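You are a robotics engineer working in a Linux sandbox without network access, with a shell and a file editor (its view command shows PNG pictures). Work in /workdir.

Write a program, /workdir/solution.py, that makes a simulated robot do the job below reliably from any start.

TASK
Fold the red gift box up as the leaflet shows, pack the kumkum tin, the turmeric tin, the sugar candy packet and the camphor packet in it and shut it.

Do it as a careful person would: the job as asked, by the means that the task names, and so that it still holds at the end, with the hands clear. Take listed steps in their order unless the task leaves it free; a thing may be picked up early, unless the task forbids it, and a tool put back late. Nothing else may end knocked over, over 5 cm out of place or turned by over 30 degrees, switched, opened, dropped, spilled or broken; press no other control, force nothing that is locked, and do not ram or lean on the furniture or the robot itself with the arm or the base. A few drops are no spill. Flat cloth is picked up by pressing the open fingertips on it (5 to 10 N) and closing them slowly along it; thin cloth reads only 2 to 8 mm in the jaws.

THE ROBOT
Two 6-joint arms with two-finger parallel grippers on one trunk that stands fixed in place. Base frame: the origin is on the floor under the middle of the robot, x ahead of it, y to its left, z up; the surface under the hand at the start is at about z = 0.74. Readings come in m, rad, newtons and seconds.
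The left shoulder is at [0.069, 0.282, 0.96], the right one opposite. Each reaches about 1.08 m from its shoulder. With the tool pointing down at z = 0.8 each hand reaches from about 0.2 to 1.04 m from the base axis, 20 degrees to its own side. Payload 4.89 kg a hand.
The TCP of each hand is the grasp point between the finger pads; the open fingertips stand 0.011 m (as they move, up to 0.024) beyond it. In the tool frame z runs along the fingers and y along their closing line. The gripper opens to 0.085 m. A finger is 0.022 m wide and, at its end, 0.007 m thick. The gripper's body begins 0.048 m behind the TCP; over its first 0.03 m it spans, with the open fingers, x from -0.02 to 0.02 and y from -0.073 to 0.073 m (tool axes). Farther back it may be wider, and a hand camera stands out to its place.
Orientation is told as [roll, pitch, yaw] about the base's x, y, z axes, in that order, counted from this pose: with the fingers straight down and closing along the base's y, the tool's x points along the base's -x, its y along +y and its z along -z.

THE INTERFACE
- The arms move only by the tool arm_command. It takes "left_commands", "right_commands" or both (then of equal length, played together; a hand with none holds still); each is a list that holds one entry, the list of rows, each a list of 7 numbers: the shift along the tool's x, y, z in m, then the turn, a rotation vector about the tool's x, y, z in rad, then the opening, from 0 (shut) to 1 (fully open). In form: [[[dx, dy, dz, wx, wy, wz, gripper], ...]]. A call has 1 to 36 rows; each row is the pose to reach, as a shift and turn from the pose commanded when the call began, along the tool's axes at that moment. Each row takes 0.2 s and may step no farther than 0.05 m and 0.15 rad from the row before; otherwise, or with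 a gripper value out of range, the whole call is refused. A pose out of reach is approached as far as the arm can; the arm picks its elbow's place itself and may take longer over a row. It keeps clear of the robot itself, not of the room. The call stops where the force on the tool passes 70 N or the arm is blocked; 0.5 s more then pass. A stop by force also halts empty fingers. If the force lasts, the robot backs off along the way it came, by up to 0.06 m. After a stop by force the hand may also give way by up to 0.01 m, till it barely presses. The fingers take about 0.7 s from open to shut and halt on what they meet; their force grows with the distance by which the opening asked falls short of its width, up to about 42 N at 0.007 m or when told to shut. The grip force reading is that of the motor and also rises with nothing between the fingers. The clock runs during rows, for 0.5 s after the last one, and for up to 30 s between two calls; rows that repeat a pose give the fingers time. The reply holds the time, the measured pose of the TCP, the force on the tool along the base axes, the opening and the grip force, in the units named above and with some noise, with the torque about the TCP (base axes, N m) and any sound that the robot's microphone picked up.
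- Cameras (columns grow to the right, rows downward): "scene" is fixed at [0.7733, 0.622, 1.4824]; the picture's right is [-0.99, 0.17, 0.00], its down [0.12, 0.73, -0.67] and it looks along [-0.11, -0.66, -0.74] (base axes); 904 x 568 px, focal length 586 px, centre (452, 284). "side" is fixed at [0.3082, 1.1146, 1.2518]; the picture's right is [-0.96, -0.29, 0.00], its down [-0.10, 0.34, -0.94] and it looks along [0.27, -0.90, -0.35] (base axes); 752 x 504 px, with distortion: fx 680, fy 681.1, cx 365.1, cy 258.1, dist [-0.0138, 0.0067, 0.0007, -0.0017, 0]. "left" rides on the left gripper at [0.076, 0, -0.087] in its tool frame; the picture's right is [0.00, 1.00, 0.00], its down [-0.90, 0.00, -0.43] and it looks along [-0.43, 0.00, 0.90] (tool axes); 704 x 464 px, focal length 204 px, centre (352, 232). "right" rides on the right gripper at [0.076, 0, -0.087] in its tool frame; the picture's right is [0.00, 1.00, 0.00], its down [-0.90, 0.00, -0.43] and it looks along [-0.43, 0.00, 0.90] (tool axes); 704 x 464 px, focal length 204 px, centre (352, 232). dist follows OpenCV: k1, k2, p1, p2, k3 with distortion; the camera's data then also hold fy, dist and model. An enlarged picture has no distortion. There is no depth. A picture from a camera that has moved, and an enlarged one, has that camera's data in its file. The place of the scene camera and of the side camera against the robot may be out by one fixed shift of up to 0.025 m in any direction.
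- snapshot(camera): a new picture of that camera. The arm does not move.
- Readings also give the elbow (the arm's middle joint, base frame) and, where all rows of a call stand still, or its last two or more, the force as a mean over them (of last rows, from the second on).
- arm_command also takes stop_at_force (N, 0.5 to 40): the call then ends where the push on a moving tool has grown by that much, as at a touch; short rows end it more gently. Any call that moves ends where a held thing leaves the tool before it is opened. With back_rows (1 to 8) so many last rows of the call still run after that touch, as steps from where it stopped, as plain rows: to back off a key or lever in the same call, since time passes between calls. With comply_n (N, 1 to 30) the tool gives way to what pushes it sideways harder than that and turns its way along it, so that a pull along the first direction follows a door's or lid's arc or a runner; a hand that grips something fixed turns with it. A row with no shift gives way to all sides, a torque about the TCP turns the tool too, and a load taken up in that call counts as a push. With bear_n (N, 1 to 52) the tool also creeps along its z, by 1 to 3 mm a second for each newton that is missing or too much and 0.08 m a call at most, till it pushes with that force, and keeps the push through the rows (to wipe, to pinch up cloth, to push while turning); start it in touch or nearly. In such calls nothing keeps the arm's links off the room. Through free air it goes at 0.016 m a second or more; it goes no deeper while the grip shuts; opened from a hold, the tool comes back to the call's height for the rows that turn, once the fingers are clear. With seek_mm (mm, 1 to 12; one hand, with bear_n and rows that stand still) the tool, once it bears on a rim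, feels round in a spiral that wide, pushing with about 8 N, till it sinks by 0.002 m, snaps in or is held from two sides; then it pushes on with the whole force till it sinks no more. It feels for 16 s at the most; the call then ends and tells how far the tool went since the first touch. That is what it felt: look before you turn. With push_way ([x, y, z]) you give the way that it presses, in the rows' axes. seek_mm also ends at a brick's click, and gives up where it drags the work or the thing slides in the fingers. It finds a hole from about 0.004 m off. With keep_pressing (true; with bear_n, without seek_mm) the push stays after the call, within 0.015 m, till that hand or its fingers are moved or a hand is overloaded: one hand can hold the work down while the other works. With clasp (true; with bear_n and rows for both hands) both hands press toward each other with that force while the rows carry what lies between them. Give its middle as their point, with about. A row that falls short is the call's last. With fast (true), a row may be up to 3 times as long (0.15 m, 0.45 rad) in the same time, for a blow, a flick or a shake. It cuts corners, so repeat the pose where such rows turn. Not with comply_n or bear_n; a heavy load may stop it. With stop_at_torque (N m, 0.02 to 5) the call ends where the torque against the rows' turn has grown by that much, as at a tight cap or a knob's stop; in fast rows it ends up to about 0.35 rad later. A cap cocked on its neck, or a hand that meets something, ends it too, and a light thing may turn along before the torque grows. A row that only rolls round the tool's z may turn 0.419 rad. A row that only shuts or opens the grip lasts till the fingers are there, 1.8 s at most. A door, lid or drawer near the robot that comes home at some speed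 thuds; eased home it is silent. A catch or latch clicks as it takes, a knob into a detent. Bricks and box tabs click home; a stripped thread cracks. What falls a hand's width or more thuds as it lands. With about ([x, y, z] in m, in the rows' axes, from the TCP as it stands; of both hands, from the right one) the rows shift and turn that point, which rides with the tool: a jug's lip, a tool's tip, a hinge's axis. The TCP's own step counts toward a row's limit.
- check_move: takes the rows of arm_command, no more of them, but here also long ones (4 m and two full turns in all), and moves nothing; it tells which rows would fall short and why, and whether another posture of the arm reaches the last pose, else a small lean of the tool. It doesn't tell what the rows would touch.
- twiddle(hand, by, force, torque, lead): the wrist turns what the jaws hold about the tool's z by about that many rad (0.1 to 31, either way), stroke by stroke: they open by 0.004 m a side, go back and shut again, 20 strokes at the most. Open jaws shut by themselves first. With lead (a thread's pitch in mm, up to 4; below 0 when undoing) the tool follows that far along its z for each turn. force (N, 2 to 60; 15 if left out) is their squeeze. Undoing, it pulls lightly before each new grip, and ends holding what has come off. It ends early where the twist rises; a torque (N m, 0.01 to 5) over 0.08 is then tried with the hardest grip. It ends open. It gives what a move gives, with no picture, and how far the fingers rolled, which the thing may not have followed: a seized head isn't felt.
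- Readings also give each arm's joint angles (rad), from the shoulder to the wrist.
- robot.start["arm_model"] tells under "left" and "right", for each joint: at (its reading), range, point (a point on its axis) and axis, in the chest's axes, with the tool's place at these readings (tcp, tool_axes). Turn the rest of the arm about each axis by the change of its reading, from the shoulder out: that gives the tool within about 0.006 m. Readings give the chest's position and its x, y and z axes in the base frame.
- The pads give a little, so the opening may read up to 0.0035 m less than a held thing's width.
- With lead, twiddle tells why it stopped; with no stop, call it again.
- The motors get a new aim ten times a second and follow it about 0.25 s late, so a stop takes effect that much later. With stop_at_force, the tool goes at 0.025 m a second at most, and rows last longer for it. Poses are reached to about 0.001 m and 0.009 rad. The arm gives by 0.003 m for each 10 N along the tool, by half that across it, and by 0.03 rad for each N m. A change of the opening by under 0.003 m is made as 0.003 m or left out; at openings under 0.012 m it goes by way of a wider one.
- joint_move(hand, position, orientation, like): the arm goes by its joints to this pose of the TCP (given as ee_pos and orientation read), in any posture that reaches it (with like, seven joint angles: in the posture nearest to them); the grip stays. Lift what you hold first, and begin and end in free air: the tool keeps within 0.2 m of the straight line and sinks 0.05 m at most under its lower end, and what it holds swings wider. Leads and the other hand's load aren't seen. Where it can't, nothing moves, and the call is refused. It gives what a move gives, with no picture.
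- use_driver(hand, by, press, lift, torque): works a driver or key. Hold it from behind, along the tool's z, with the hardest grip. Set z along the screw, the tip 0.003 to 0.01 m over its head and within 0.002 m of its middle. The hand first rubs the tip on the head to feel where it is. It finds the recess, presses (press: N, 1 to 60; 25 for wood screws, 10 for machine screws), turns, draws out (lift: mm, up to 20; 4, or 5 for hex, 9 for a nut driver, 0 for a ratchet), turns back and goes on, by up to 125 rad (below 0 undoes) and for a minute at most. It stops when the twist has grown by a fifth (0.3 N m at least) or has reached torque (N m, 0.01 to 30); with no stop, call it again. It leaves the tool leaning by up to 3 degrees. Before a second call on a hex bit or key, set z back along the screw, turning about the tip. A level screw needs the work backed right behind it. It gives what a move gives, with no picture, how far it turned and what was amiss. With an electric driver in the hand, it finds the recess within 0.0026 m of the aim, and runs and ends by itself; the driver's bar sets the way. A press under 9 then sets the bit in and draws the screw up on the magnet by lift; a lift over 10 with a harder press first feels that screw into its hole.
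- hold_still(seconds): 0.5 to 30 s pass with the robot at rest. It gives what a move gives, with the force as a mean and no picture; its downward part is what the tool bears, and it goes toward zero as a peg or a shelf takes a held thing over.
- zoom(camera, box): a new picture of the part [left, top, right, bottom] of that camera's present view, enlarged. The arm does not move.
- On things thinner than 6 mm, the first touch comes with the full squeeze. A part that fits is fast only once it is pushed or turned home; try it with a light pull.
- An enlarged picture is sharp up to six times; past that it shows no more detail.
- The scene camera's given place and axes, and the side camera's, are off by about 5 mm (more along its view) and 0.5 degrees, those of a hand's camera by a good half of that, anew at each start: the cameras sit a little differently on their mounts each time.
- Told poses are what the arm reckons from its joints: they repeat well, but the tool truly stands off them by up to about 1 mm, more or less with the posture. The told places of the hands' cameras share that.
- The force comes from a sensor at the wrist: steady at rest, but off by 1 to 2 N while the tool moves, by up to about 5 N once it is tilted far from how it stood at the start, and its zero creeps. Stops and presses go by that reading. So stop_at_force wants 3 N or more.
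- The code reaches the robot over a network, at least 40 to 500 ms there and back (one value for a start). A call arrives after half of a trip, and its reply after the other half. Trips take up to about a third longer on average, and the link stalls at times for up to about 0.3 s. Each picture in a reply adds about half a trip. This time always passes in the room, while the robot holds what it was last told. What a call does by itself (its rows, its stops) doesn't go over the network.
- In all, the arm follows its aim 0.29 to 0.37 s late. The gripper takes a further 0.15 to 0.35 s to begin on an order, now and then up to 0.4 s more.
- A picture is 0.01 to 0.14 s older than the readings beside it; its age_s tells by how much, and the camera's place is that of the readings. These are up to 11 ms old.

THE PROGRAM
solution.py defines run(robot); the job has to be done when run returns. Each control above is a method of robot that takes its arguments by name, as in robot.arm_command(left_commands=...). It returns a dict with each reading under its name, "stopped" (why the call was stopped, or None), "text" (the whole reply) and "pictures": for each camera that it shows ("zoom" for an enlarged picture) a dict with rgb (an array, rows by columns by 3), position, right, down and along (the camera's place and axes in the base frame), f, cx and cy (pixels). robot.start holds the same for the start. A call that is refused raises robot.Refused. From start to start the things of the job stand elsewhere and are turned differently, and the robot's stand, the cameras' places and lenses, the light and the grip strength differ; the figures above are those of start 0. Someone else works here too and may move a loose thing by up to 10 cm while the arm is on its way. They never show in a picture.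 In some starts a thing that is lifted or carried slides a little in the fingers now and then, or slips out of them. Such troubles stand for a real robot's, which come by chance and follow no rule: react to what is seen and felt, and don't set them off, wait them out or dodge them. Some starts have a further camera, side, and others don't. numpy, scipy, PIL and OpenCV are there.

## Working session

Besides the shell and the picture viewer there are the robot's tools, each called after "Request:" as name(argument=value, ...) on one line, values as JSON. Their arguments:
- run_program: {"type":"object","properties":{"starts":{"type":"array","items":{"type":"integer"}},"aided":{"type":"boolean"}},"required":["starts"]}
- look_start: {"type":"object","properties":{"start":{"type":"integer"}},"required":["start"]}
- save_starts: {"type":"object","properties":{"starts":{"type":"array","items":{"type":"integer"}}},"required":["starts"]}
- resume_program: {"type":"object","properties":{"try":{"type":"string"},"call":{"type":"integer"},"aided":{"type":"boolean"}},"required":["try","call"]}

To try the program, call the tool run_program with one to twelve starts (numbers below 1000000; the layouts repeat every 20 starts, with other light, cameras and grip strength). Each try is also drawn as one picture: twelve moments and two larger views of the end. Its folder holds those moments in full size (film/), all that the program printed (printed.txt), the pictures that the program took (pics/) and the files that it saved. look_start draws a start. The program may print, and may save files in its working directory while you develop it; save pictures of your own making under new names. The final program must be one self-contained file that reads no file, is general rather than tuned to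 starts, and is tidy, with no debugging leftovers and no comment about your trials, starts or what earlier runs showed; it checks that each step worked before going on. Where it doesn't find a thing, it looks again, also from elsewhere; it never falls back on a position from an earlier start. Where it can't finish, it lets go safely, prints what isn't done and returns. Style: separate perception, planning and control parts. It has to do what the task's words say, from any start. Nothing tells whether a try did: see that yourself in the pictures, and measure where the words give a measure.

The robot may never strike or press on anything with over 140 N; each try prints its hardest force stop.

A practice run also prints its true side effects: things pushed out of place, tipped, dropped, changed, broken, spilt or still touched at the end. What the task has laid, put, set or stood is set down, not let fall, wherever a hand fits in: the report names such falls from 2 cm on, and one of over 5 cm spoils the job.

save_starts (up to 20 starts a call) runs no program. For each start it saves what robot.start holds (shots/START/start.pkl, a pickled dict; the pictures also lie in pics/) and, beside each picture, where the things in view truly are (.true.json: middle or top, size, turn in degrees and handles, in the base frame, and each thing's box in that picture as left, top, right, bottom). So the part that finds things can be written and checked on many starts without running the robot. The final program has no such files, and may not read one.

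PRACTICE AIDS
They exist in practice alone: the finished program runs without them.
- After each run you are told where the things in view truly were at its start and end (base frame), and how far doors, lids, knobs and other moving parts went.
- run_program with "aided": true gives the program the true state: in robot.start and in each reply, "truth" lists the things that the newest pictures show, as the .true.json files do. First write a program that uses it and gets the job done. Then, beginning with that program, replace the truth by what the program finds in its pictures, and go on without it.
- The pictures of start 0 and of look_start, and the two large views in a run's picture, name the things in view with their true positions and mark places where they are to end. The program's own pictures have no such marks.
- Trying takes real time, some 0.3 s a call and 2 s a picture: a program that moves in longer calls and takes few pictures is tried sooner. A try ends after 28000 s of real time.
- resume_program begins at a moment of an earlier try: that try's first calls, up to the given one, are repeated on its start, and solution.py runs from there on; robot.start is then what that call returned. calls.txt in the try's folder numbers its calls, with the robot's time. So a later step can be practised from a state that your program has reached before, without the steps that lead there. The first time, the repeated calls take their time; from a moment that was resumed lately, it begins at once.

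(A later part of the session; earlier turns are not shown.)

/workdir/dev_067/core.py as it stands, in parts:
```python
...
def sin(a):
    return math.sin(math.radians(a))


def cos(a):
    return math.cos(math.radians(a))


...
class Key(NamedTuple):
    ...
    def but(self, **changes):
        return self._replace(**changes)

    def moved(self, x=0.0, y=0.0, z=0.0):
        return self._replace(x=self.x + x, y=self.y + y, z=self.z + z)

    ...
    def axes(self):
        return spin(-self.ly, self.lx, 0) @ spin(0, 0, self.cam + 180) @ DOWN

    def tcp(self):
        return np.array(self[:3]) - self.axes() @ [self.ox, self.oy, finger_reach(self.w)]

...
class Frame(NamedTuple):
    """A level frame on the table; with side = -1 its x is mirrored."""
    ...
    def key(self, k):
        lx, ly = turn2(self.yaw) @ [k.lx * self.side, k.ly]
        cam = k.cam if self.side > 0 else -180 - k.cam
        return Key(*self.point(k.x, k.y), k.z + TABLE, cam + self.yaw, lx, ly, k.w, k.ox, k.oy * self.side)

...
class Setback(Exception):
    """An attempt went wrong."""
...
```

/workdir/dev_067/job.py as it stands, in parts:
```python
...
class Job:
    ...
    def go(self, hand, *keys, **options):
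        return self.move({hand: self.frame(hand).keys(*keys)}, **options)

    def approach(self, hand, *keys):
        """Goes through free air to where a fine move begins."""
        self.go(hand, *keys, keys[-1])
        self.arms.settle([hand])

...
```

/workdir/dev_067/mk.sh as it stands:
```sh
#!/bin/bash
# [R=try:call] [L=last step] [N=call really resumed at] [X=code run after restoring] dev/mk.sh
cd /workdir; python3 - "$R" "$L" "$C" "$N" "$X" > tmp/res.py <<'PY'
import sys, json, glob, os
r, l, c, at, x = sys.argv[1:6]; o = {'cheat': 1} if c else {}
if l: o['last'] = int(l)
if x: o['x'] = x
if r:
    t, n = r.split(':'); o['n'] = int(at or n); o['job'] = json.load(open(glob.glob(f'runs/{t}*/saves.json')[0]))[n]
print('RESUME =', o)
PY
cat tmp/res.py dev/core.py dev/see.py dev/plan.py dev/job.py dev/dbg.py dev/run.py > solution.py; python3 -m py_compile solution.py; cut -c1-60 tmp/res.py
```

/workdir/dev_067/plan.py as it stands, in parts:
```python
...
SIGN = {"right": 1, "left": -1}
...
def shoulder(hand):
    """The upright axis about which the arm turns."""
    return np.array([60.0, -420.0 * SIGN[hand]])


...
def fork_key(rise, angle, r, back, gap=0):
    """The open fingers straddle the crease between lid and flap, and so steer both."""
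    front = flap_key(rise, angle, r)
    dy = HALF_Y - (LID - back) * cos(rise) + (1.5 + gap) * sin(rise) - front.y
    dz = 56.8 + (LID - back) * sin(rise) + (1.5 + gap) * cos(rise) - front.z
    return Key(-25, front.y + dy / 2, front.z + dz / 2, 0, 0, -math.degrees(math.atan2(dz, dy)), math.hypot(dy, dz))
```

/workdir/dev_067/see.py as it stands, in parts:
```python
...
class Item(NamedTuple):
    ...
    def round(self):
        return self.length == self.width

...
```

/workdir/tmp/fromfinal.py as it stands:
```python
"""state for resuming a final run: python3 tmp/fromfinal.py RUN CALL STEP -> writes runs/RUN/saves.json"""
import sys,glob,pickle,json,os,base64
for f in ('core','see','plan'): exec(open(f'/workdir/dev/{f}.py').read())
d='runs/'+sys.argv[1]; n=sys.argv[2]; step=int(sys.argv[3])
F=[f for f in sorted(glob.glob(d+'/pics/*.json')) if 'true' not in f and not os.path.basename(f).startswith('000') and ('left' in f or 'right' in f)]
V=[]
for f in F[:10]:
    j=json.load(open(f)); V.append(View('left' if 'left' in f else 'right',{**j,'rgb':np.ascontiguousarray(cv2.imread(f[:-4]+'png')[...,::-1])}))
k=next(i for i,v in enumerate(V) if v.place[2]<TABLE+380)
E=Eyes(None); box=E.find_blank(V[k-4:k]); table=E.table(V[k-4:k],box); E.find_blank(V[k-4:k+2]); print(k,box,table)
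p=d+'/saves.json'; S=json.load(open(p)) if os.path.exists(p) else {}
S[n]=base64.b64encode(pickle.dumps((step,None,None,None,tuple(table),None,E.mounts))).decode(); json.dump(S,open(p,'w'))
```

```bash
cd /workdir; cat dev/job.py | sed -n 330,610p; cat dev/run.py; sed -n 335,366p runs/068_start92/calls.txt
```

```text
            self.table = self.table._replace(edge=self.table.edge - 8)
            raise Setback("the table is in the way under the front wall")
        self.go("right", *[front_key(angle) for angle in range(0, 139, 6)], step=10)
        self.go("right", front_key(146), front_key(154), front_key(161), front_key(168), step=2)
        self.arms.wait(4)
        force = np.linalg.norm(self.arms.force("right"))
        self.go("right", *[front_key(angle) for angle in range(145, 69, -15)],
                front_key(70).moved(y=-10), front_key(70).moved(y=-10, z=60))
        self.box.update({"right front ear": -38, "left front ear": -38})
        self.release()
        self.expect({"front": 92})
        if force < 8:
            raise Setback("the front wall wasn't felt")

    def feel_edge(self, hand, key, axis):
        """Sets a finger on the table beside an edge of the blank and presses it against that edge.
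        That corrects the box's place along the axis; returns the height of the table as this hand reads it."""
        self.approach(hand, key(0, -9, 70), key(0, -9, 8))
        self.go(hand, *[key(0, -9, -2)] * 2, step=2)
        height = self.felt(hand)[2] - 0.4
        for _ in range(3):
            self.go(hand, *[key(0, 2.5, height)] * 2, step=4)
            shift = np.eye(2)[axis] * (self.felt(hand)[axis] - key(0, 0, 0)[axis])
            if shift[axis] > 5:
                break
            self.box["x"], self.box["y"] = self.frame(hand).point(*shift)
            if shift[axis] > -1.5:
                return height
        raise Setback("the blank's edge isn't where it was seen")

    def lift_back(self):
        self.hold("left", HOLD_AHEAD)
        height = self.feel_edge("right", back_edge_key, 1)
        self.go("right", back_edge_key(0, 1.7, height), back_edge_key(2, 1.8, height),
                back_edge_key(7, 2.0, height, lx=11), back_edge_key(13, 2.2, height, lx=23), step=10)
        self.go("right", back_edge_key(13, 2.2, height, -88, 23), back_under_key(13.5, height, 38), turn=3)
        self.go("right", *[back_under_key(angle, height, 38) for angle in (16, 19, 22, 26, 30, 35, *range(40, 95, 6))], step=25)
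        clear = back_under_key(30).moved(y=10)
        self.go("right", *[back_under_key(angle) for angle in range(80, 29, -10)], clear, clear.moved(z=90))
        self.release()
        self.expect({"back": 38}, 18)

    def fold_back(self):
        if self.box.get("back", 0) < 20:
            self.lift_back()
        self.hold("left", HOLD_SIDE)
        clear = back_under_key(20).moved(y=10)
        self.go("right", clear.but(x=150, z=170), clear.moved(z=90), clear, *[back_under_key(angle) for angle in range(30, 131, 10)])
        self.go("right", back_key(130, 120), back_key(130), step=25)
        self.go("right", back_key(145), back_key(157), back_key(169), step=2)
        self.arms.wait(5)
        force = np.linalg.norm(self.arms.force("right"))
        off = back_key(100, 50).but(ly=25)
        self.go("right", back_key(135), off, off.moved(y=50, z=10), off.moved(200, 70, 40).but(w=0, ly=0, cam=-120))
        self.box.update({"right back ear": -28, "left back ear": -28, "back": 92})
        self.release()
        self.expect({"back": 92, "lid": 0}, 15)
        if force < 8:
            raise Setback("the back wall wasn't felt")

    def slide_box(self):
        """Takes the box by its front wall and slides it to where it is finished."""
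        goal = Frame(*work_place(self.table), FACING)
        if math.dist(place_of(self.box), goal[:2]) > 15:
            key = Key(0, -HALF_Y, 22, 0, w=44)
            self.move({"left": goal.mirrored(-1).keys(PERCH)})
            self.go("right", key.but(z=100), key.but(z=70))
            if self.go("right", key, stop_at_force=8):
                raise Setback("the fingers don't get over the front wall")
            self.go("right", *[key.but(w=0)] * 5)
            self.move({"right": goal.keys(*[key.but(w=0)] * 3)}, step=12)
            self.box.update(x=goal.x, y=goal.y, yaw=goal.yaw)
            self.go("right", *[key] * 5, key.but(z=100))
            self.look()
        if math.dist(place_of(self.box), goal[:2]) > 15:
            raise Setback("the box hasn't come to its place")

    def fold_ears(self, hand):
        self.hold(OTHER[hand], HOLD_FLOOR)
        for end in (-1, 1):
            outside = ear_key(end, 0).but(y=end * 116)
            self.approach(hand, outside.but(x=175, y=end * 70, z=70), outside.but(x=175, z=30), outside)
            self.go(hand, ear_key(end, 0), ear_key(end, 20), step=15)
            self.go(hand, *[ear_key(end, angle) for angle in np.linspace(35, 158, 9)], step=25)
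            self.arms.wait(1)
            self.go(hand, *[ear_key(end, angle) for angle in (130, 105, 80)], ear_key(end, 80).but(x=175, z=30))
        for end in (1, -1) if hand == "left" else ():
            key = upright_key(end)
            self.go(hand, key.but(x=175, y=end * 95), key.but(y=end * 95), key, key,
                    key.but(y=end * 90), key.but(x=175, y=end * 90))
        self.expect({f"{hand} front ear": 87, f"{hand} back ear": 87}, 45)

    def fold_side(self, hand):
        self.hold(OTHER[hand], HOLD_FLOOR)
        outer = self.box.get(f"{hand} outer", 0)
        if outer > 75:
            self.go(hand, *[PINCH.but(x=84, z=75, w=36)] * 3, PINCH.but(x=84, w=36), step=20)
        else:
            self.arms.clicks = 0
            (self.raise_curled_side if f"{hand} inner" in self.box else self.raise_side)(hand, outer)
            self.box.update({f"{hand} top": 40, f"{hand} inner": 75})
            self.go(hand, *[side_roll_key(angle) for angle in range(10, 71, 15)], step=15)
        self.lock_side(hand)
        self.box.update({f"{hand} top": 90, f"{hand} inner": 90})
        self.expect({f"{hand} outer": 90})

    def raise_side(self, hand, outer):
        if outer > 20:
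            height, below = 1.5, side_under_key(16.5, 1.5)
            self.approach(hand, below.moved(x=20, z=90), below.moved(x=20), below)
        else:
            height = self.feel_edge(hand, side_edge_key, 0)
            self.go(hand, side_edge_key(0, 1.7, height), side_edge_key(3, 1.8, height),
                    side_edge_key(10, 2.2, height, ly=-11), side_edge_key(16, 2.8, height, ly=-26), step=10)
            self.go(hand, side_edge_key(16, 2.8, height, -178, -26), side_under_key(16.5, height), turn=3)
        self.go(hand, *[side_under_key(angle, height) for angle in range(18, 91, 6)],
                *[side_turn_key(turn) for turn in range(0, 91, 15)], step=15)
        self.go(hand, *[side_over_key(angle) for angle in range(-80, 6, 14)], step=15)

    def raise_curled_side(self, hand, outer):
        keys = [side_curled_key(angle) for angle in np.linspace(max(10, outer - 8), 90, 14)]
        self.approach(hand, keys[0].moved(x=10).drawn_up(80), keys[0].moved(x=10))
        self.go(hand, *keys, *[side_over_key(-10)] * 4, step=15)

    def lock_side(self, hand):
        """Pinches the inner wall home, lets go while bearing down so that the tabs find their slots, and presses them in."""
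        self.go(hand, *[PINCH.but(x=x) for x in (84, 85, 86, 86)])
        for _ in range(6):
            self.go(hand, PINCH, PINCH.but(z=24), step=2)
            if self.arms.width(hand) < 12.5:
                break
        self.go(hand, *[PINCH.but(z=12)] * 3, *[PINCH.but(z=12, w=26)] * 4, PINCH.but(z=75, w=26),
                *[PINCH.but(z=75)] * 2, PINCH.but(x=88, z=65))
        self.go(hand, *[PINCH.but(x=88, z=51)] * 3, step=5)
        self.go(hand, PINCH.but(z=90))
        if self.arms.clicks < 2:
            raise Setback("the tabs didn't click")

    def fold_wing(self, hand):
        """The wing is bent further each time, till it stays square to the lid."""
        behind = wing_key(0)
        for most in (167, 173, 179):
            self.hold(OTHER[hand], HOLD_MIDDLE)
            self.go(hand, behind.but(x=175, y=0, z=115), behind.but(x=175, y=85), behind.moved(y=12))
            self.go(hand, *[wing_key(angle) for angle in (*range(0, 151, 15), most)], step=20)
            self.arms.wait(3)
            self.go(hand, *[wing_key(angle) for angle in (140, 115, 90)], wing_key(90).but(x=150))
            self.release()
            self.expect({f"{hand} wing": 88}, 25)
            if self.box[f"{hand} wing"] > 85:
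                return

    # ---- packing

    def look_inside(self, *items):
        """Measures those of the items that are seen in the box; returns their outlines in its frame."""
        self.look()
        views = [self.eyes.closer(view, self.box, 110) for view in self.views]
        seen = {item: state for item in items if (state := self.eyes.packed(item, views, self.box))}
        self.items.update(seen)
        self.lost -= set(seen)
        return {item: self.frame().local(item.footprint(state)) for item, state in seen.items()}

    def pack(self, item):
        self.release()
        if item in self.lost and not self.look_inside(item):
            self.items[item] = self.seek(item)
            self.lost.remove(item)
        for _ in range(4):
            outline = self.frame().local(item.footprint(self.items[item]))
            if not self.items[item].get("z"):
                self.put_in(item)
            elif item in PUSHED_TO and (outline[:, 0] / PUSHED_TO[item]).min() < 0.88:
                self.push_aside(item, outline)
            else:
                return
            self.lost.add(item)
            if not self.look_inside(item):
                raise Setback(f"the {item.name} isn't seen in the box")

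    def put_in(self, item):
        grasp = self.pick(item, True)
        if not grasp:
            self.park(item)
            grasp = self.pick(item, True)
        if not grasp:
            raise Setback(f"there is no room to grip the {item.name}")
        _, hand, key, *_ = grasp
        slot = SLOTS[item]
        key = slot.but(x=slot.x * SIGN[hand], z=key.z - TABLE + CARD, w=key.w)
        over = key.moved(z=OVER_WALL - CARD)
        way = [over.but(x=160, y=-40), over.but(y=-40), over]
        self.go(hand, way[0].but(x=230, z=key.z + 32), *way, over, step=35, carrying=True)
        self.arms.settle([hand])
        try:
            self.set_down(hand, self.frame(hand).key(key))
        except Setback:
            self.go(hand, *reversed(way), step=35)
            raise

    def push_aside(self, item, outline):
        """A fingertip pushes a packet toward its side wall, out of the tins' way."""
        hand = "right" if PUSHED_TO[item] > 0 else "left"
        self.hold(OTHER[hand], HOLD_RIM)
        key = Key((outline[:, 0] * SIGN[hand]).min() - 7, outline[:, 1].mean(), 15, -90, -9, -13, 0, 0, -11.5)
        self.approach(hand, key.but(y=key.y - 18, z=90), key.moved(y=-5, z=20))
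        self.go(hand, key, *[key.but(x=abs(PUSHED_TO[item]))] * 2, stop_at_force=10)
        key = key.but(x=self.felt(hand)[0] - 4)
        self.go(hand, key, key.moved(-5, -18, 80))
        self.release()

    # ---- shutting

    def make_room(self):
        """Wings and flap need a gap along the walls. What lies there is drawn inward."""
        for _ in range(5):
            crowding = [(item, outline) for item, outline in self.look_inside(*ITEMS).items() if inward_shift(outline).any()]
            if not crowding:
                return
            item, outline = crowding[0]
            x, y = outline.mean(0)
            hand = "right" if x > 0 else "left"
            self.hold(OTHER[hand], HOLD_RIM)
            key = Key(abs(x) - 10, y - 5, CARD + item.height, -90, -21, np.interp(y, [-30, 10], [-8, -26]))
            self.drag(hand, self.frame(hand).key(key), turn2(self.box["yaw"]) @ inward_shift(outline))
            self.release()

    def fold_flap(self):
        """A shut gripper bears on the flap's upright edge, tips the lid forward and folds the flap under its push."""
        if self.box.get("flap", 0) > 30:
            return
        self.hold("left", HOLD_RIM_WIDE)
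        self.look("lid", z=280)
        edge = flap_key(180 - self.box["back"] - self.box["lid"], 0, FLAP, -5, 6).moved(y=-1.5)
        self.go("right", edge.moved(z=40), edge.moved(z=4))
        self.go("right", *[edge.moved(z=-2.5)] * 2, step=3)
        self.go("right", *[flap_key(rise, angle, FLAP - press, ly, 6) for rise, angle, press, ly in (
            (84, 3, 3, -9), (78, 6, 4, -14), (79, 15, 6, -16), (82, 30, 4, -16), (84, 45, 2, -16),
            (85, 60, 0, -14), (85, 75, 0, -12), (85, 90, 0, -9))], step=4)
        self.arms.wait(1)
        off = flap_key(87, 50, FLAP, -10, 6)
        self.go("right", flap_key(87, 70, FLAP, -10, 6), off, off.moved(z=15), off.moved(z=50))
        self.release()
        self.expect({"flap": 48}, 20)

    def shut_lid(self):
        self.hold("left", HOLD_RIM_WIDE)
        rise = 180 - self.box["back"] - self.box["lid"]
        if rise > 25:
            over = fork_key(rise, 55, 31, 3, 10)
            self.approach("right", over.but(z=255), over.moved(z=30))
            if self.go("right", over, *[fork_key(min(rise, pose[0]), *pose[1:]) for pose in (
                    (87, 80, 31, 10, 6), (82, 95, 30, 20, 2), (65, 106, 28, 28), (45, 118, 28, 33), (32, 122, 28, 35),
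                    (24, 120, 28, 35), (20, 113, 28, 35), (16, 106, 25, 35))], step=6, stop_at_force=15):
                raise Setback("the flap doesn't go in")
        press = Key(-25, -36, 84, 0, 0, -10, 42, 0, -21)
        if rise <= 25:
            self.approach("right", press.but(z=130))
        self.go("right", press, press, press.but(z=56), stop_at_force=15)
        if self.felt("right")[2] > 61:
            raise Setback("the lid doesn't go down")
        self.arms.wait(3)
        self.go("right", press.but(z=64), press.but(z=120), step=15)
        self.release()
        self.expect({"lid": 90, "flap": 90}, 10)


def run(robot):
    job = Job(robot)
    steps = job.steps()
    for index, step in enumerate(steps):
        trouble = job.attempt(step)
        if trouble:
            with contextlib.suppress(Setback, robot.Refused):
                job.retreat()
            print("Not done:", "; ".join(step.name for step in steps[index:]) + ".")
            return
    print("The box is folded, packed and shut.")
import pickle, base64, traceback, time
SH = {'front': 'f', 'back': 'b', 'lid': 'lid', 'flap': 'tuck'}
for _s in ('left', 'right'):
    for _k, _v in {'front ear': 'fe', 'back ear': 'be', 'outer': 'o', 'top': 't', 'inner': 'i', 'wing': 'w'}.items(): SH[f'{_s} {_k}'] = _s[0] + _v
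LOG = open('log.txt', 'a')
def log(*a): print(*a, file=LOG, flush=True)
def run(robot):
    spy = Spy(robot); spy.n = RESUME.get('n', 0); J = Job(spy); A = J.arms; E = J.eyes; saves = {}; first = 0
    if 'job' in RESUME:
        first, keys, J.box, items, table, hold, E.mounts = pickle.loads(base64.b64decode(RESUME['job']))
        if keys is None:
            keys = {h: tuple(A.key[h].but(w=0 if A.key[h].w < 3 else A.key[h].w)) for h in HANDS}; t = spy.box()
            J.box = {'x': t.x, 'y': t.y, 'yaw': t.yaw, **{n: 90.0 for n in SH if first > 10 and n not in ('lid', 'flap')}, **{n: spy.ang[k] for n, k in SH.items() if abs(spy.ang.get(k, 0)) > 5}, 'lid': spy.ang.get('lid', 0)}
            items = [{'x': t['centre'][0] * 1000, 'y': t['centre'][1] * 1000, 'yaw': t['yaw'], **({'z': CARD} if math.dist(t['centre'][:2], np.array(spy.box()[:2]) / 1000) < .1 else {})} if t else {'x': J.box['x'], 'y': J.box['y'], 'yaw': 0, 'z': CARD} for it in ITEMS for t in [spy.truth.get(it.name)]]
        J.table = Table(*table) if isinstance(table, tuple) else Table(table, -610); A.key = {h: Key(*k) for h, k in keys.items()}; J.items = dict(zip(ITEMS, items)); J.holding = hold and (hold[0], Key(*hold[1]))
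    aided = 'truth' in robot.start
    def berr(b):
        if not b or not aided: return str(b and (round(b['x']), round(b['y']), round(b['yaw'])))
        t = spy.box(); return f"err {t.local([b['x'], b['y']])} {wrap(b['yaw'] - t.yaw):.1f}"
    def wrapm(o, name, show):
        f = getattr(o, name)
        def g(*a, **k):
            r = f(*a, **k); log(f'  [{spy.n}] {name}', show(r, *a, **k)); return r
        setattr(o, name, g)
    def ierr(r, it):
        if not r or not aided: return f'{it.name[:3]} {r and np.array([r["x"], r["y"], r["yaw"]])}'
        t = spy.truth[it.name]; return f"{it.name[:3]} err {place_of(r) - np.array(t['centre'][:2]) * 1000} {0 if it.round else wrap(r['yaw'] - t['yaw'], 180):.0f}"
    records = []; depth = [0]; init = View.__init__
    def init2(v, hand, pic): init(v, hand, pic); v.tag = (hand, float(pic['f']), float(pic['cx']), [float(c) for c in pic['position']], int(pic['rgb'][::16, ::16].sum()))
    View.__init__ = init2
    def tbox(r):
        t = spy.box(); return {**r, 'x': t.x, 'y': t.y, 'yaw': t.yaw}
    def titem(it):
        t = spy.truth[it.name]; return {'x': t['centre'][0] * 1000, 'y': t['centre'][1] * 1000, 'yaw': t['yaw'], **({'z': CARD} if math.dist(t['centre'][:2], np.array(spy.box()[:2]) / 1000) < .1 else {})}
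    def eye(name, show, fix=None):
        f = getattr(E, name)
        def g(*a):
            if depth[0]: return f(*a)
            rec = dict(m=name, n=spy.n, mounts=dict(E.mounts), truth=copy.deepcopy(spy.truth), ang=dict(spy.ang),
                       a=[('item', x.name) if isinstance(x, Item) else ('views', [v.tag for v in x]) if isinstance(x, list) and x and isinstance(x[0], View) else ('packed', {k.name: dict(v) for k, v in x.items()}) if isinstance(x, dict) and any(isinstance(k, Item) for k in x) else ('table', tuple(x)) if isinstance(x, Table) else ('raw', copy.deepcopy(x)) for x in a])
            records.append(rec); pickle.dump(records, open('records.pkl', 'wb'))
            depth[0] = 1; E.share = 0; t0 = time.process_time()
            try: r = f(*a)
            finally: depth[0] = 0
            log(f'  [{spy.n}] {name} {E.share:.2f}', show(r, *a), f'({time.process_time() - t0:.1f}s)')
            r2 = fix(r, *a) if fix and aided and RESUME.get('cheat') else None
            if r2: log('  CHEAT'); print('CHEAT', spy.n, name); return r2
            return r
        setattr(E, name, g)
    def fixbox(r, v, l, c=(), *_):
        t = spy.box()
        if not r or math.dist(place_of(r), t[:2]) > 4.5 or any(abs(r[n] - spy.ang.get(SH[n], 0)) > 14 for n in c):
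            return {**tbox(l), **{n: spy.ang.get(SH[n], 0) for n in (*c, *[n for n in ('front', 'back', 'lid') if n in l])}}
    def fixitem(r, it, *a):
        t = titem(it)
        if (not r or math.dist(place_of(r), place_of(t)) > 5) and (t.get('z') or math.dist(place_of(a[-1]), place_of(t)) < 15) and not spy.truth[it.name]['tilt']: return t
    eye('box', lambda r, v, l, c=(), *_: f"{''.join(x.hand[0] for x in v)} {berr(r)} " + ' '.join(f"{SH[n]}={r[n]:.0f}({spy.ang.get(SH[n], 0):.0f})" for n in dict.fromkeys((*c, 'front', 'back', 'lid')) if r and n in r), fixbox)
    eye('find_blank', lambda r, v: berr(r)); eye('table', lambda r, *a: f'{r and np.array(r)}')
    eye('item', lambda r, it, *a: ierr(r, it), lambda r, it, v, near, *a: fixitem(r, it, near)); eye('find_item', lambda r, it, *a: ierr(r, it)); eye('packed', lambda r, it, *a: ierr(r, it), lambda r, it, v, b, *a: fixitem(r, it, b))
    eye('lying', lambda r, it, *a: f'{r}'); wrapm(E, 'print_on', lambda r, it, v, n: f'{n["yaw"]:.0f} {r:.4f}')
    def moved(hands):
        o = ''
        for h in hands:
            m = A.measured(h); F = A.force(h); b = J.frame() if J.box else Frame(0, 0, 0)
            o += f' {h[0]}:{np.r_[b.local(m[:2]), m.z - TABLE]} e{math.dist(m[:3], A.key[h][:3]):.1f} F{np.r_[F[:2] @ turn2(b.yaw), F[2]]} w{A.width(h):.1f}/{A.reply[h + "_gripper_force"]:.0f}'
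        ch = {k: v for k, v in spy.ang.items() if abs(v - spy.shown.get(k, 0)) > .9}; spy.shown.update(ch)
        if aided:
            for n in ('red gift box', *[i.name for i in ITEMS]):
                t = spy.truth.get(n); bb = t and (*[round(1000 * c) for c in t['centre']], round(t['yaw']), t.get('tilt'))
                if bb != spy.shown.get(n): o += f' {n[:3]}{bb}'.replace(', ', ','); spy.shown[n] = bb
        return f'{A.reply["time_s"]:.0f}s' + o + ' ' + ' '.join(f'{k}={v:.0f}' for k, v in ch.items())
    wrapm(A, 'move', lambda r, p, **k: moved(p) + (f' STOP {r[:50]}' if r else '')); wrapm(A, 'wait', lambda r, s: moved(J.free_hands()))
    steps = J.steps()
    exec(RESUME.get('x', ''), {**globals(), **locals()})
    for i, step in list(enumerate(steps))[first:RESUME.get('last', 99)]:
        name = step.name
        saves[spy.n] = base64.b64encode(pickle.dumps((i, {h: tuple(k) for h, k in A.key.items()}, J.box, [J.items.get(it) for it in ITEMS], J.table and tuple(J.table), J.holding and (J.holding[0], tuple(J.holding[1])), E.mounts))).decode()
        json.dump(saves, open('saves.json', 'w')); log(f'== {i} {name} (call {spy.n})')
        def action(step=step):
            try: step.action()
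            except Exception as e: log('SETBACK', e if isinstance(e, Setback) else traceback.format_exc()); raise
        try:
            if J.attempt(step._replace(action=action)): print('FAILED', i, name); J.retreat(); return
        except Exception:
            print(traceback.format_exc()[-700:]); return
    print('DONE', {k: v for k, v in spy.ang.items() if abs(v - 90) > 2.5}, [(n[:3], [round(c) for c in spy.box().local(np.array(t['centre'][:2]) * 1000)], round(t['centre'][2] * 1000 - 740), t['tilt']) for n in [i.name for i in ITEMS] if aided for t in [spy.truth[n]]])
335 675.4 s zoom
336 675.9 s zoom
337 677.6 s arm_command
338 678.0 s snapshot
339 678.5 s snapshot
340 679.0 s zoom
341 679.6 s zoom
342 683.7 s arm_command
343 685.2 s arm_command
344 685.6 s snapshot
345 687.1 s arm_command
346 689.4 s arm_command
347 691.3 s arm_command
348 691.7 s snapshot
349 694.4 s arm_command
350 696.1 s arm_command
351 702.4 s arm_command
352 704.2 s hold_still
353 706.0 s arm_command
354 707.4 s arm_command
355 708.8 s arm_command
356 712.2 s arm_command
357 714.7 s arm_command
358 715.0 s snapshot
359 715.5 s snapshot
360 719.1 s arm_command
361 720.7 s arm_command
362 721.2 s snapshot
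363 722.7 s arm_command
364 724.4 s arm_command
365 728.1 s arm_command
366 730.1 s arm_command
```

View /workdir/runs/068_start95/film.png

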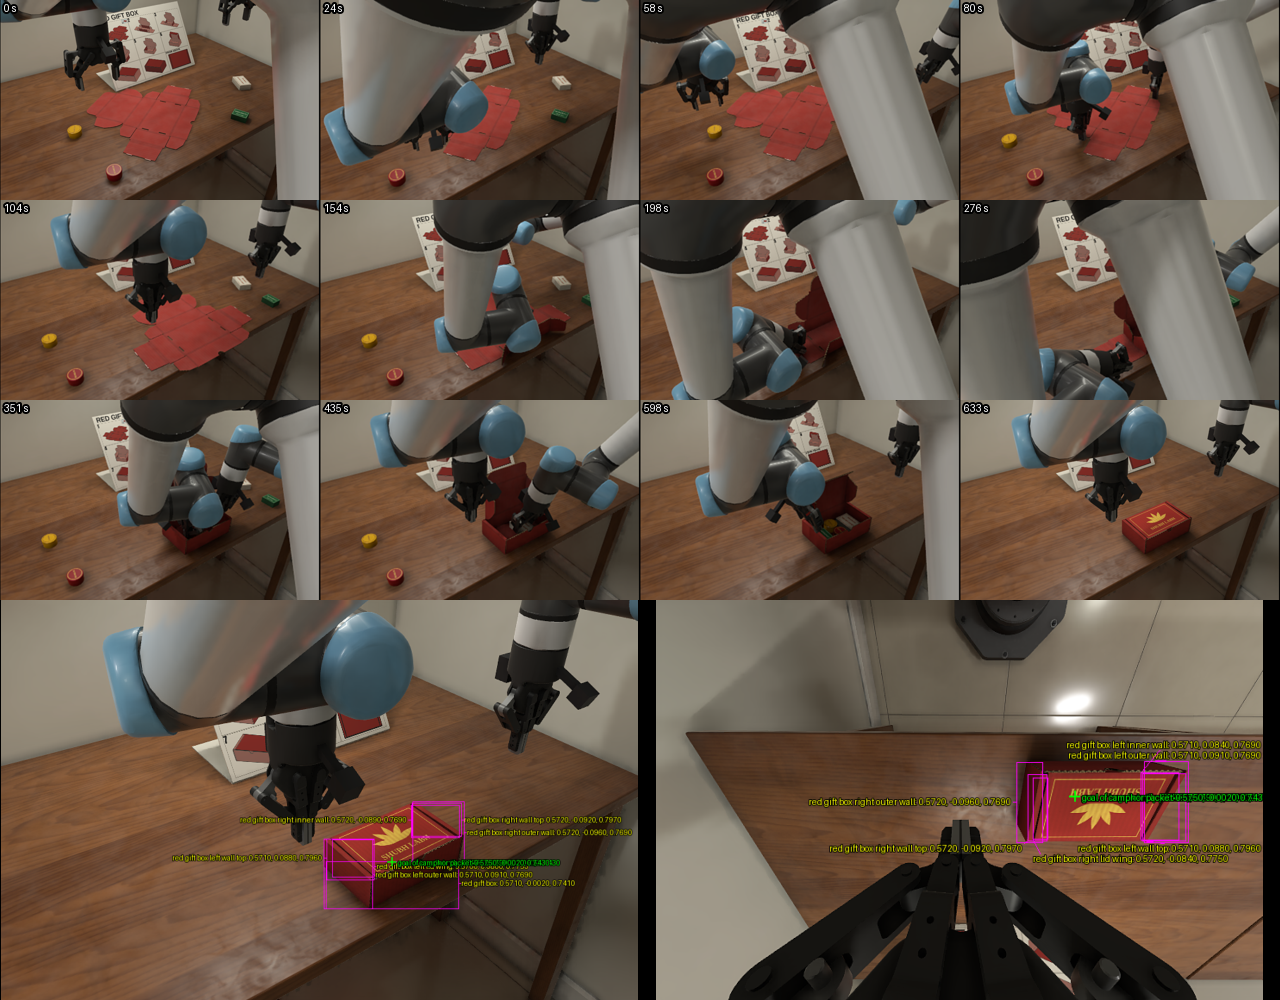

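```bash
cd /workdir; cat > tmp/reach.py <<'E'
for f in ('core','see','plan'): exec(open(f'/workdir/dev/{f}.py').read())
np.set_printoptions(precision=1, suppress=True)
def span(hand,key):
    tool = key.axes()[:, 2]
    wrist = key.tcp() - 242 * tool - [*shoulder(hand), 960]
    heading = math.degrees(math.atan2(wrist[1], wrist[0]) - SIGN[hand] * math.asin(134 / max(np.hypot(*wrist[:2]), 134)))
    aside = np.array([-sin(heading), cos(heading), 0])
    link = np.cross(tool, aside)
    forearm = wrist - 100 * link / np.linalg.norm(link) - 134 * SIGN[hand] * aside
    return np.linalg.norm(forearm)
for bx in (530,580,616,630):
  F=Frame(bx,0,-90)
  for rise in (80,86,90,94,98):
    o=fork_key(rise,55,31,3,10)
    print(bx,rise,np.array(o[:7]), [round(span('right',F.key(k))) for k in (o.but(z=255),o.but(z=240),o.moved(z=30),o)])
F=Frame(616,0,-90)
for p in ((87, 80, 31, 10, 6), (82, 95, 30, 20, 2), (65, 106, 28, 28), (45, 118, 28, 33)):
    k=fork_key(*p); print(p,np.array(k[:7]),round(span('right',F.key(k))))
o=fork_key(87,55,36,3,12); print(np.array(o[:7]),round(span('right',F.key(o.but(z=255)))))
E
python3 tmp/reach.py; python3 tmp/fromfinal.py 068_start92 359 17; grep -h "red gift box" runs/068_start92/pics/*true* 2>/dev/null | head -2; ls runs/068_start92/pics | tail
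```

```text
530 80 [-25.   29.5 171.3   0.    0.   21.4  42.2] [710, 703, 688, 677]
530 86 [-25.   41.6 173.5   0.    0.   27.4  42.2] [740, 734, 720, 710]
530 90 [-25.   49.8 174.2   0.    0.   31.4  42.2] [760, 754, 741, 731]
530 94 [-25.   58.  174.4   0.    0.   35.4  42.2] [780, 774, 762, 752]
530 98 [-25.   66.2 174.    0.    0.   39.4  42.2] [799, 794, 782, 773]
580 80 [-25.   29.5 171.3   0.    0.   21.4  42.2] [747, 741, 726, 716]
580 86 [-25.   41.6 173.5   0.    0.   27.4  42.2] [779, 773, 759, 750]
580 90 [-25.   49.8 174.2   0.    0.   31.4  42.2] [799, 794, 781, 772]
580 94 [-25.   58.  174.4   0.    0.   35.4  42.2] [820, 814, 802, 793]
580 98 [-25.   66.2 174.    0.    0.   39.4  42.2] [840, 835, 823, 815]
616 80 [-25.   29.5 171.3   0.    0.   21.4  42.2] [775, 769, 755, 745]
616 86 [-25.   41.6 173.5   0.    0.   27.4  42.2] [807, 801, 789, 779]
616 90 [-25.   49.8 174.2   0.    0.   31.4  42.2] [828, 823, 811, 802]
616 94 [-25.   58.  174.4   0.    0.   35.4  42.2] [849, 844, 832, 824]
616 98 [-25.   66.2 174.    0.    0.   39.4  42.2] [870, 865, 854, 845]
630 80 [-25.   29.5 171.3   0.    0.   21.4  42.2] [786, 780, 766, 757]
630 86 [-25.   41.6 173.5   0.    0.   27.4  42.2] [818, 813, 800, 791]
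630 90 [-25.   49.8 174.2   0.    0.   31.4  42.2] [840, 834, 822, 813]
630 94 [-25.   58.  174.4   0.    0.   35.4  42.2] [861, 856, 844, 836]
630 98 [-25.   66.2 174.    0.    0.   39.4  42.2] [882, 877, 866, 857]
(87, 80, 31, 10, 6) [-25.   39.3 163.9   0.    0.   21.1  41.4] 750
(82, 95, 30, 20, 2) [-25.   29.4 152.8   0.    0.   21.4  38.5] 740
(65, 106, 28, 28) [-25.    5.6 135.    0.    0.   12.   36.1] 678
(45, 118, 28, 33) [-25.  -13.7 109.9   0.    0.   -6.8  34.3] 582
[-25.   42.5 175.1   0.    0.   27.6  48.9] 808
4 {'x': 712.9479995209653, 'y': 31.666519720781046, 'yaw': 63.78473828001884} Table(edge=523.1709686861375, end=-615.0)
435_right.json
435_right.png
438_right.json
438_right.png
447_left.json
447_left.png
448_right.json
448_right.png
451_right.json
451_right.png
```

```bash
cd /workdir; cat >> tmp/reach.py <<'E'
print('---')
for bx in (616,635):
  F=Frame(bx,0,-90)
  for rise in (80,86,90,94,98):
    o=fork_key(rise,55,31,-6,10); m=fork_key(rise,70,31,4,9)
    print(bx,rise,np.array(o[1:7]), np.array(m[1:7]), [round(span('right',F.key(k))) for k in (o.but(z=255),o.but(z=235),o.moved(z=30),o,m)])
E
python3 tmp/reach.py | sed -n '/---/,$p'; for f in runs/06[0-7]*/log.txt; do awk '/== 17/{f=1} f&&/ box /{print; exit}' $f; done | cut -c1-140 | head -40
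```

```text
---
616 80 [ 28.7 175.7   0.    0.    9.9  38.3] [ 27.7 166.9   0.    0.   12.3  42.3] [730, 722, 710, 700, 706]
616 86 [ 41.3 178.    0.    0.   15.9  38.3] [ 39.4 169.3   0.    0.   18.3  42.3] [763, 755, 745, 735, 740]
616 90 [ 49.8 178.7   0.    0.   19.9  38.3] [ 47.2 170.2   0.    0.   22.3  42.3] [785, 778, 768, 758, 763]
616 94 [ 58.3 178.9   0.    0.   23.9  38.3] [ 55.2 170.6   0.    0.   26.3  42.3] [807, 800, 791, 781, 785]
616 98 [ 66.8 178.4   0.    0.   27.9  38.3] [ 63.1 170.4   0.    0.   30.3  42.3] [829, 822, 813, 804, 807]
635 80 [ 28.7 175.7   0.    0.    9.9  38.3] [ 27.7 166.9   0.    0.   12.3  42.3] [744, 736, 725, 715, 721]
635 86 [ 41.3 178.    0.    0.   15.9  38.3] [ 39.4 169.3   0.    0.   18.3  42.3] [778, 770, 760, 750, 755]
635 90 [ 49.8 178.7   0.    0.   19.9  38.3] [ 47.2 170.2   0.    0.   22.3  42.3] [800, 793, 783, 774, 778]
635 94 [ 58.3 178.9   0.    0.   23.9  38.3] [ 55.2 170.6   0.    0.   26.3  42.3] [823, 815, 806, 797, 801]
635 98 [ 66.8 178.4   0.    0.   27.9  38.3] [ 63.1 170.4   0.    0.   30.3  42.3] [845, 838, 829, 820, 823]
  [386] box 0.00 r err [-1.2 -1.2] 0.1 f=90(90) b=89(90) lid=1(2) (0.0s)
  [367] box 0.00 r err [-1.4 -1.1] -0.3 f=90(90) b=90(90) lid=1(2) (0.0s)
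```

```bash
cd /workdir; python3 - <<'E'
p='dev/job.py'; s=open(p).read()
old=s[s.index("            over = fork_key(rise, 55, 31, 3, 10)"):s.index('                raise Setback("the flap doesn\'t go in")')]
new='''            over, *tucking = tucking_keys(rise)
            self.approach("right", over.but(z=255), over.moved(z=30))
            if self.go("right", over, *tucking, step=6, stop_at_force=15):
'''
s=s.replace(old,new); open(p,'w').write(s)
p='dev/plan.py'; s=open(p).read()
s+='''

def tucking_keys(rise):
    """The fork comes down on the raised lid and lowers it, with the flap bent so far that it passes inside the front wall."""
    lowering = ((87, 80, 31, 10, 6), (82, 95, 30, 20, 2), (65, 106, 28, 28), (45, 118, 28, 33), (32, 122, 28, 35),
                (24, 120, 28, 35), (20, 113, 28, 35), (16, 106, 25, 35))
    return [fork_key(rise, 55, 31, -6, 10), fork_key(rise, 70, 31, 4, 9),
            *[fork_key(min(rise, most), *pose) for most, *pose in lowering]]
'''
open(p,'w').write(s)
E
diff dev_067/job.py dev/job.py; R=068_start92:359 X="J.box['flap']=47" dev/mk.sh; awk 'length>130{print FILENAME": "FNR": "length}' dev/core.py dev/see.py dev/plan.py dev/job.py
```

```text
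579c579
<             over = fork_key(rise, 55, 31, 3, 10)
---
>             over, *tucking = tucking_keys(rise)
581,583c581
<             if self.go("right", over, *[fork_key(min(rise, pose[0]), *pose[1:]) for pose in (
<                     (87, 80, 31, 10, 6), (82, 95, 30, 20, 2), (65, 106, 28, 28), (45, 118, 28, 33), (32, 122, 28, 35),
<                     (24, 120, 28, 35), (20, 113, 28, 35), (16, 106, 25, 35))], step=6, stop_at_force=15):
---
>             if self.go("right", over, *tucking, step=6, stop_at_force=15):
RESUME = {'x': "J.box['flap']=47", 'n': 359, 'job': 'gASVyQE
dev/job.py: 377: 133
```

Request:
resume_program(try="068_start92", call=359, aided=true)

```text
start 92: the program ran to its end; ended at 793 s after 31 calls; force stops 0; side effects: none; picture: runs/069_start92/film.png
truly, at the start (base frame, m): red gift box middle [0.714, 0.033, 0.741], turned 64.0 degrees; kumkum tin middle [0.961, 0.236, 0.752], turned -112.0 degrees; red gift box inside top [0.71, 0.035, 0.743], turned 64.0 degrees; turmeric tin middle [0.683, 0.284, 0.752], turned -8.0 degrees; sugar candy packet middle [0.879, -0.391, 0.752], turned -152.0 degrees; camphor packet middle [0.653, -0.37, 0.751], turned 19.0 degrees; red gift box left inner wall middle [0.633, -0.13, 0.741], turned to 0.0 degrees (shut 90.0, open 0.0); red gift box left wall top middle [0.646, -0.103, 0.741], turned to 0.0 degrees (shut 90.0, open 0.0); red gift box left outer wall middle [0.66, -0.075, 0.741], turned to -0.0 degrees (shut 90.0, open 0.0); red gift box left back ear middle [0.589, -0.033, 0.741], turned to 0.0 degrees (shut 90.0, open 0.0); red gift box left front ear middle [0.737, -0.106, 0.741], turned to -0.0 degrees (shut 90.0, open 0.0); red gift box left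 lid wing middle [0.518, 0.016, 0.741], turned to 0.0 degrees (shut 90.0, open 0.0); red gift box right lid wing middle [0.608, 0.199, 0.741], turned to 0.0 degrees (shut 90.0, open 0.0); red gift box right back ear middle [0.69, 0.173, 0.741], turned to 0.0 degrees (shut 90.0, open 0.0); red gift box back wall middle [0.638, 0.071, 0.741], turned to -0.0 degrees (shut 90.0, open 0.0); red gift box front wall middle [0.789, -0.004, 0.741], turned to 0.0 degrees (shut 90.0, open 0.0)
truly, at the end (base frame, m): red gift box middle [0.616, 0.001, 0.741], turned -90.0 degrees; kumkum tin middle [0.594, 0.005, 0.755], turned -101.0 degrees; red gift box inside top [0.62, 0.001, 0.743], turned -90.0 degrees; turmeric tin middle [0.641, 0.005, 0.755], turned 10.0 degrees; sugar candy packet middle [0.61, -0.051, 0.755], turned 179.0 degrees; camphor packet middle [0.609, 0.056, 0.754], turned 0.0 degrees; red gift box right wall top middle [0.616, -0.089, 0.796], turned to 91.6 degrees (shut 90.0, open 0.0); red gift box left wall top middle [0.617, 0.091, 0.797], turned to 89.1 degrees (shut 90.0, open 0.0); red gift box right front ear middle [0.584, -0.089, 0.768], turned to 89.5 degrees (shut 90.0, open 0.0); red gift box left front ear middle [0.585, 0.091, 0.768], turned to 89.5 degrees (shut 90.0, open 0.0); red gift box right outer wall middle [0.616, -0.093, 0.769], turned to 89.5 degrees (shut 90.0, open 0.0); red gift box left outer wall middle [0.617, 0.094, 0.769], turned to 89.5 degrees (shut 90.0, open 0.0); red gift box right lid wing middle [0.615, -0.081, 0.776], turned to 89.1 degrees (shut 90.0, open 0.0); red gift box left lid wing middle [0.616, 0.083, 0.776], turned to 88.8 degrees (shut 90.0, open 0.0); red gift box right inner wall middle [0.616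, -0.085, 0.769], turned to 87.6 degrees (shut 90.0, open 0.0); red gift box left inner wall middle [0.617, 0.087, 0.77], turned to 90.2 degrees (shut 90.0, open 0.0)
truly, parts that move: red gift box left inner wall turns from 90 (shut) to 0 (open) degrees: 0 at the start, 0 to 108.5 on the way, 90.2 at the end; red gift box left wall top turns from 90 (shut) to 0 (open) degrees: 0 at the start, 0 to 98.8 on the way, 89.1 at the end; red gift box left outer wall turns from 90 (shut) to 0 (open) degrees: -0 at the start, -0.1 to 90.4 on the way, 89.5 at the end; red gift box left back ear turns from 90 (shut) to 0 (open) degrees: 0 at the start, -70.2 to 153.5 on the way, 89.5 at the end; red gift box left front ear turns from 90 (shut) to 0 (open) degrees: -0 at the start, -68 to 159.1 on the way, 89.5 at the end; red gift box left lid wing turns from 90 (shut) to 0 (open) degrees: 0 at the start, 0 to 155.3 on the way, 88.8 at the end; red gift box right lid wing turns from 90 (shut) to 0 (open) degrees: 0 at the start, 0 to 155.8 on the way, 89.1 at the end; red gift box right back ear turns from 90 (shut) to 0 (open) degrees: 0 at the start, -70.2 to 152.8 on the way, 89.5 at the end
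Trying to shut the lid: the flap doesn't go in.
DONE {} [('sug', [52, -6], 15, 0), ('cam', [-55, -7], 14, 0), ('kum', [-4, -22], 15, 0), ('tur', [-4, 25], 15, 0)]
```

```bash
cd /workdir; cut -c1-230 runs/069_start92/log.txt
```

```text
== 17 shut the lid (call 359)
  [360] move 719s l:[-102.3   -8.1  100.1] e0.5 F[-0.1  0.3  0.1] w69.5/0 red(616,1,741,-90,0) sug(610,-50,755,179,0) cam(608,57,754,1,0) kum(593,5,755,-101,0) tur(641,6,755,10,0) lw=89 rw=89 lt=89 rt=92 lfe=90 rfe=90 lo=90 ro=90 
  [361] move 721s r:[199.6 -44.7 169.5] e0.8 F[-0.6 -0.4 -0.4] w0.0/22 
  [362] box 0.00 r err [ 0.6 -2.1] -0.1 f=91(90) b=89(90) lid=2(1) (0.0s)
  [363] move 723s l:[-86.7  -8.6  68.7] e0.7 F[-0.1  0.8 -0.4] w69.5/0 
  [364] move 724s l:[-86.6  -7.5  60.3] e7.8 F[ 1.1 -2.  17.2] w71.8/6 
  [365] move 728s r:[-24.9  46.2 208.2] e1.5 F[-0.1 -0.2  0.1] w38.4/0 
  [366] move 737s r:[-25.5 -29.7  78.4] e0.0 F[-1.5 -2.   2.5] w39.5/4 cam(609,57,754,1,0) kum(594,5,755,-101,0) lid=66 tuck=108 STOP stopped in row 33 (right hand): the force on the t
SETBACK the flap doesn't go in
  [369] move 743s r:[-25.3 -50.  240.2] e0.4 F[-0.9 -0.5 -1.1] w37.6/0 cam(609,56,754,0,0) tur(641,5,755,10,0) lid=35 tuck=61 b=91
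  [370] move 747s r:[200.  -44.9 239.8] e0.3 F[-1.1  0.2 -0.4] w0.0/22 
  [371] move 751s l:[-199.6  -45.7  169.9] e0.8 F[-0.1  0.6 -0.1] w0.0/20 
  [372] move 753s l:[-199.8  -45.5  169.8] e0.6 F[-0.2  0.4  0.1] w0.0/19 r:[199.8 -44.6 169.5] e0.7 F[-0.7  0.3 -0.9] w0.0/21 
  [374] box 0.00 lr err [ 1.5 -1. ] -0.1 lid=36(35) tuck=60(61) f=91(90) b=90(91) (0.2s)
  [375] move 757s l:[-102.9   -7.8   99.9] e0.3 F[-0.7  0.4  0.1] w69.9/0 
  [376] move 759s r:[200.5 -45.2 170.8] e0.9 F[-0.8 -0.  -0.5] w0.0/21 
  [377] box 0.00 r err [ 0.5 -1.1] -0.3 f=91(90) b=89(91) lid=37(35) (0.0s)
  [378] move 761s l:[-87.   -8.3  68.4] e0.6 F[-0.9 -0.2  0.1] w69.5/0 
  [379] move 762s l:[-86.7  -7.5  60.1] e7.6 F[ 1.3 -1.7 17.6] w72.6/5 
  [380] move 766s r:[-25.4 -20.1 180.1] e1.6 F[-0.6 -0.2 -0.4] w38.4/0 
  [381] move 773s r:[-24.7 -32.7  72.7] e2.3 F[-0.4 -0.6  3.3] w39.5/2 lid=72 tuck=101
  [382] move 776s r:[-24.5 -36.5  57.7] e1.8 F[-1.3  0.5  1. ] w42.9/0 lid=89 tuck=90
  [383] wait 780s r:[-24.5 -36.5  57.7] e1.8 F[-0.8  0.5  1. ] w42.9/0 
  [384] move 782s r:[-24.6 -36.1 120.3] e0.4 F[-0.5 -0.1 -0.8] w42.9/0 sug(610,-51,755,179,0) 
  [387] move 788s l:[-199.8  -45.2  169.9] e0.3 F[ 0.  -0.1 -0.1] w0.0/22 
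  [388] move 792s l:[-199.7  -45.2  169.9] e0.4 F[ 0.  -0.2 -0.4] w0.0/22 r:[199.9 -44.8 170.1] e0.2 F[-0.8 -0.6 -0.8] w0.0/21 
  [390] box 0.00 lr err [ 1.5 -1.1] -0.2 lid=90(89) tuck=90(90) f=91(89) b=90(91) (0.2s)
```

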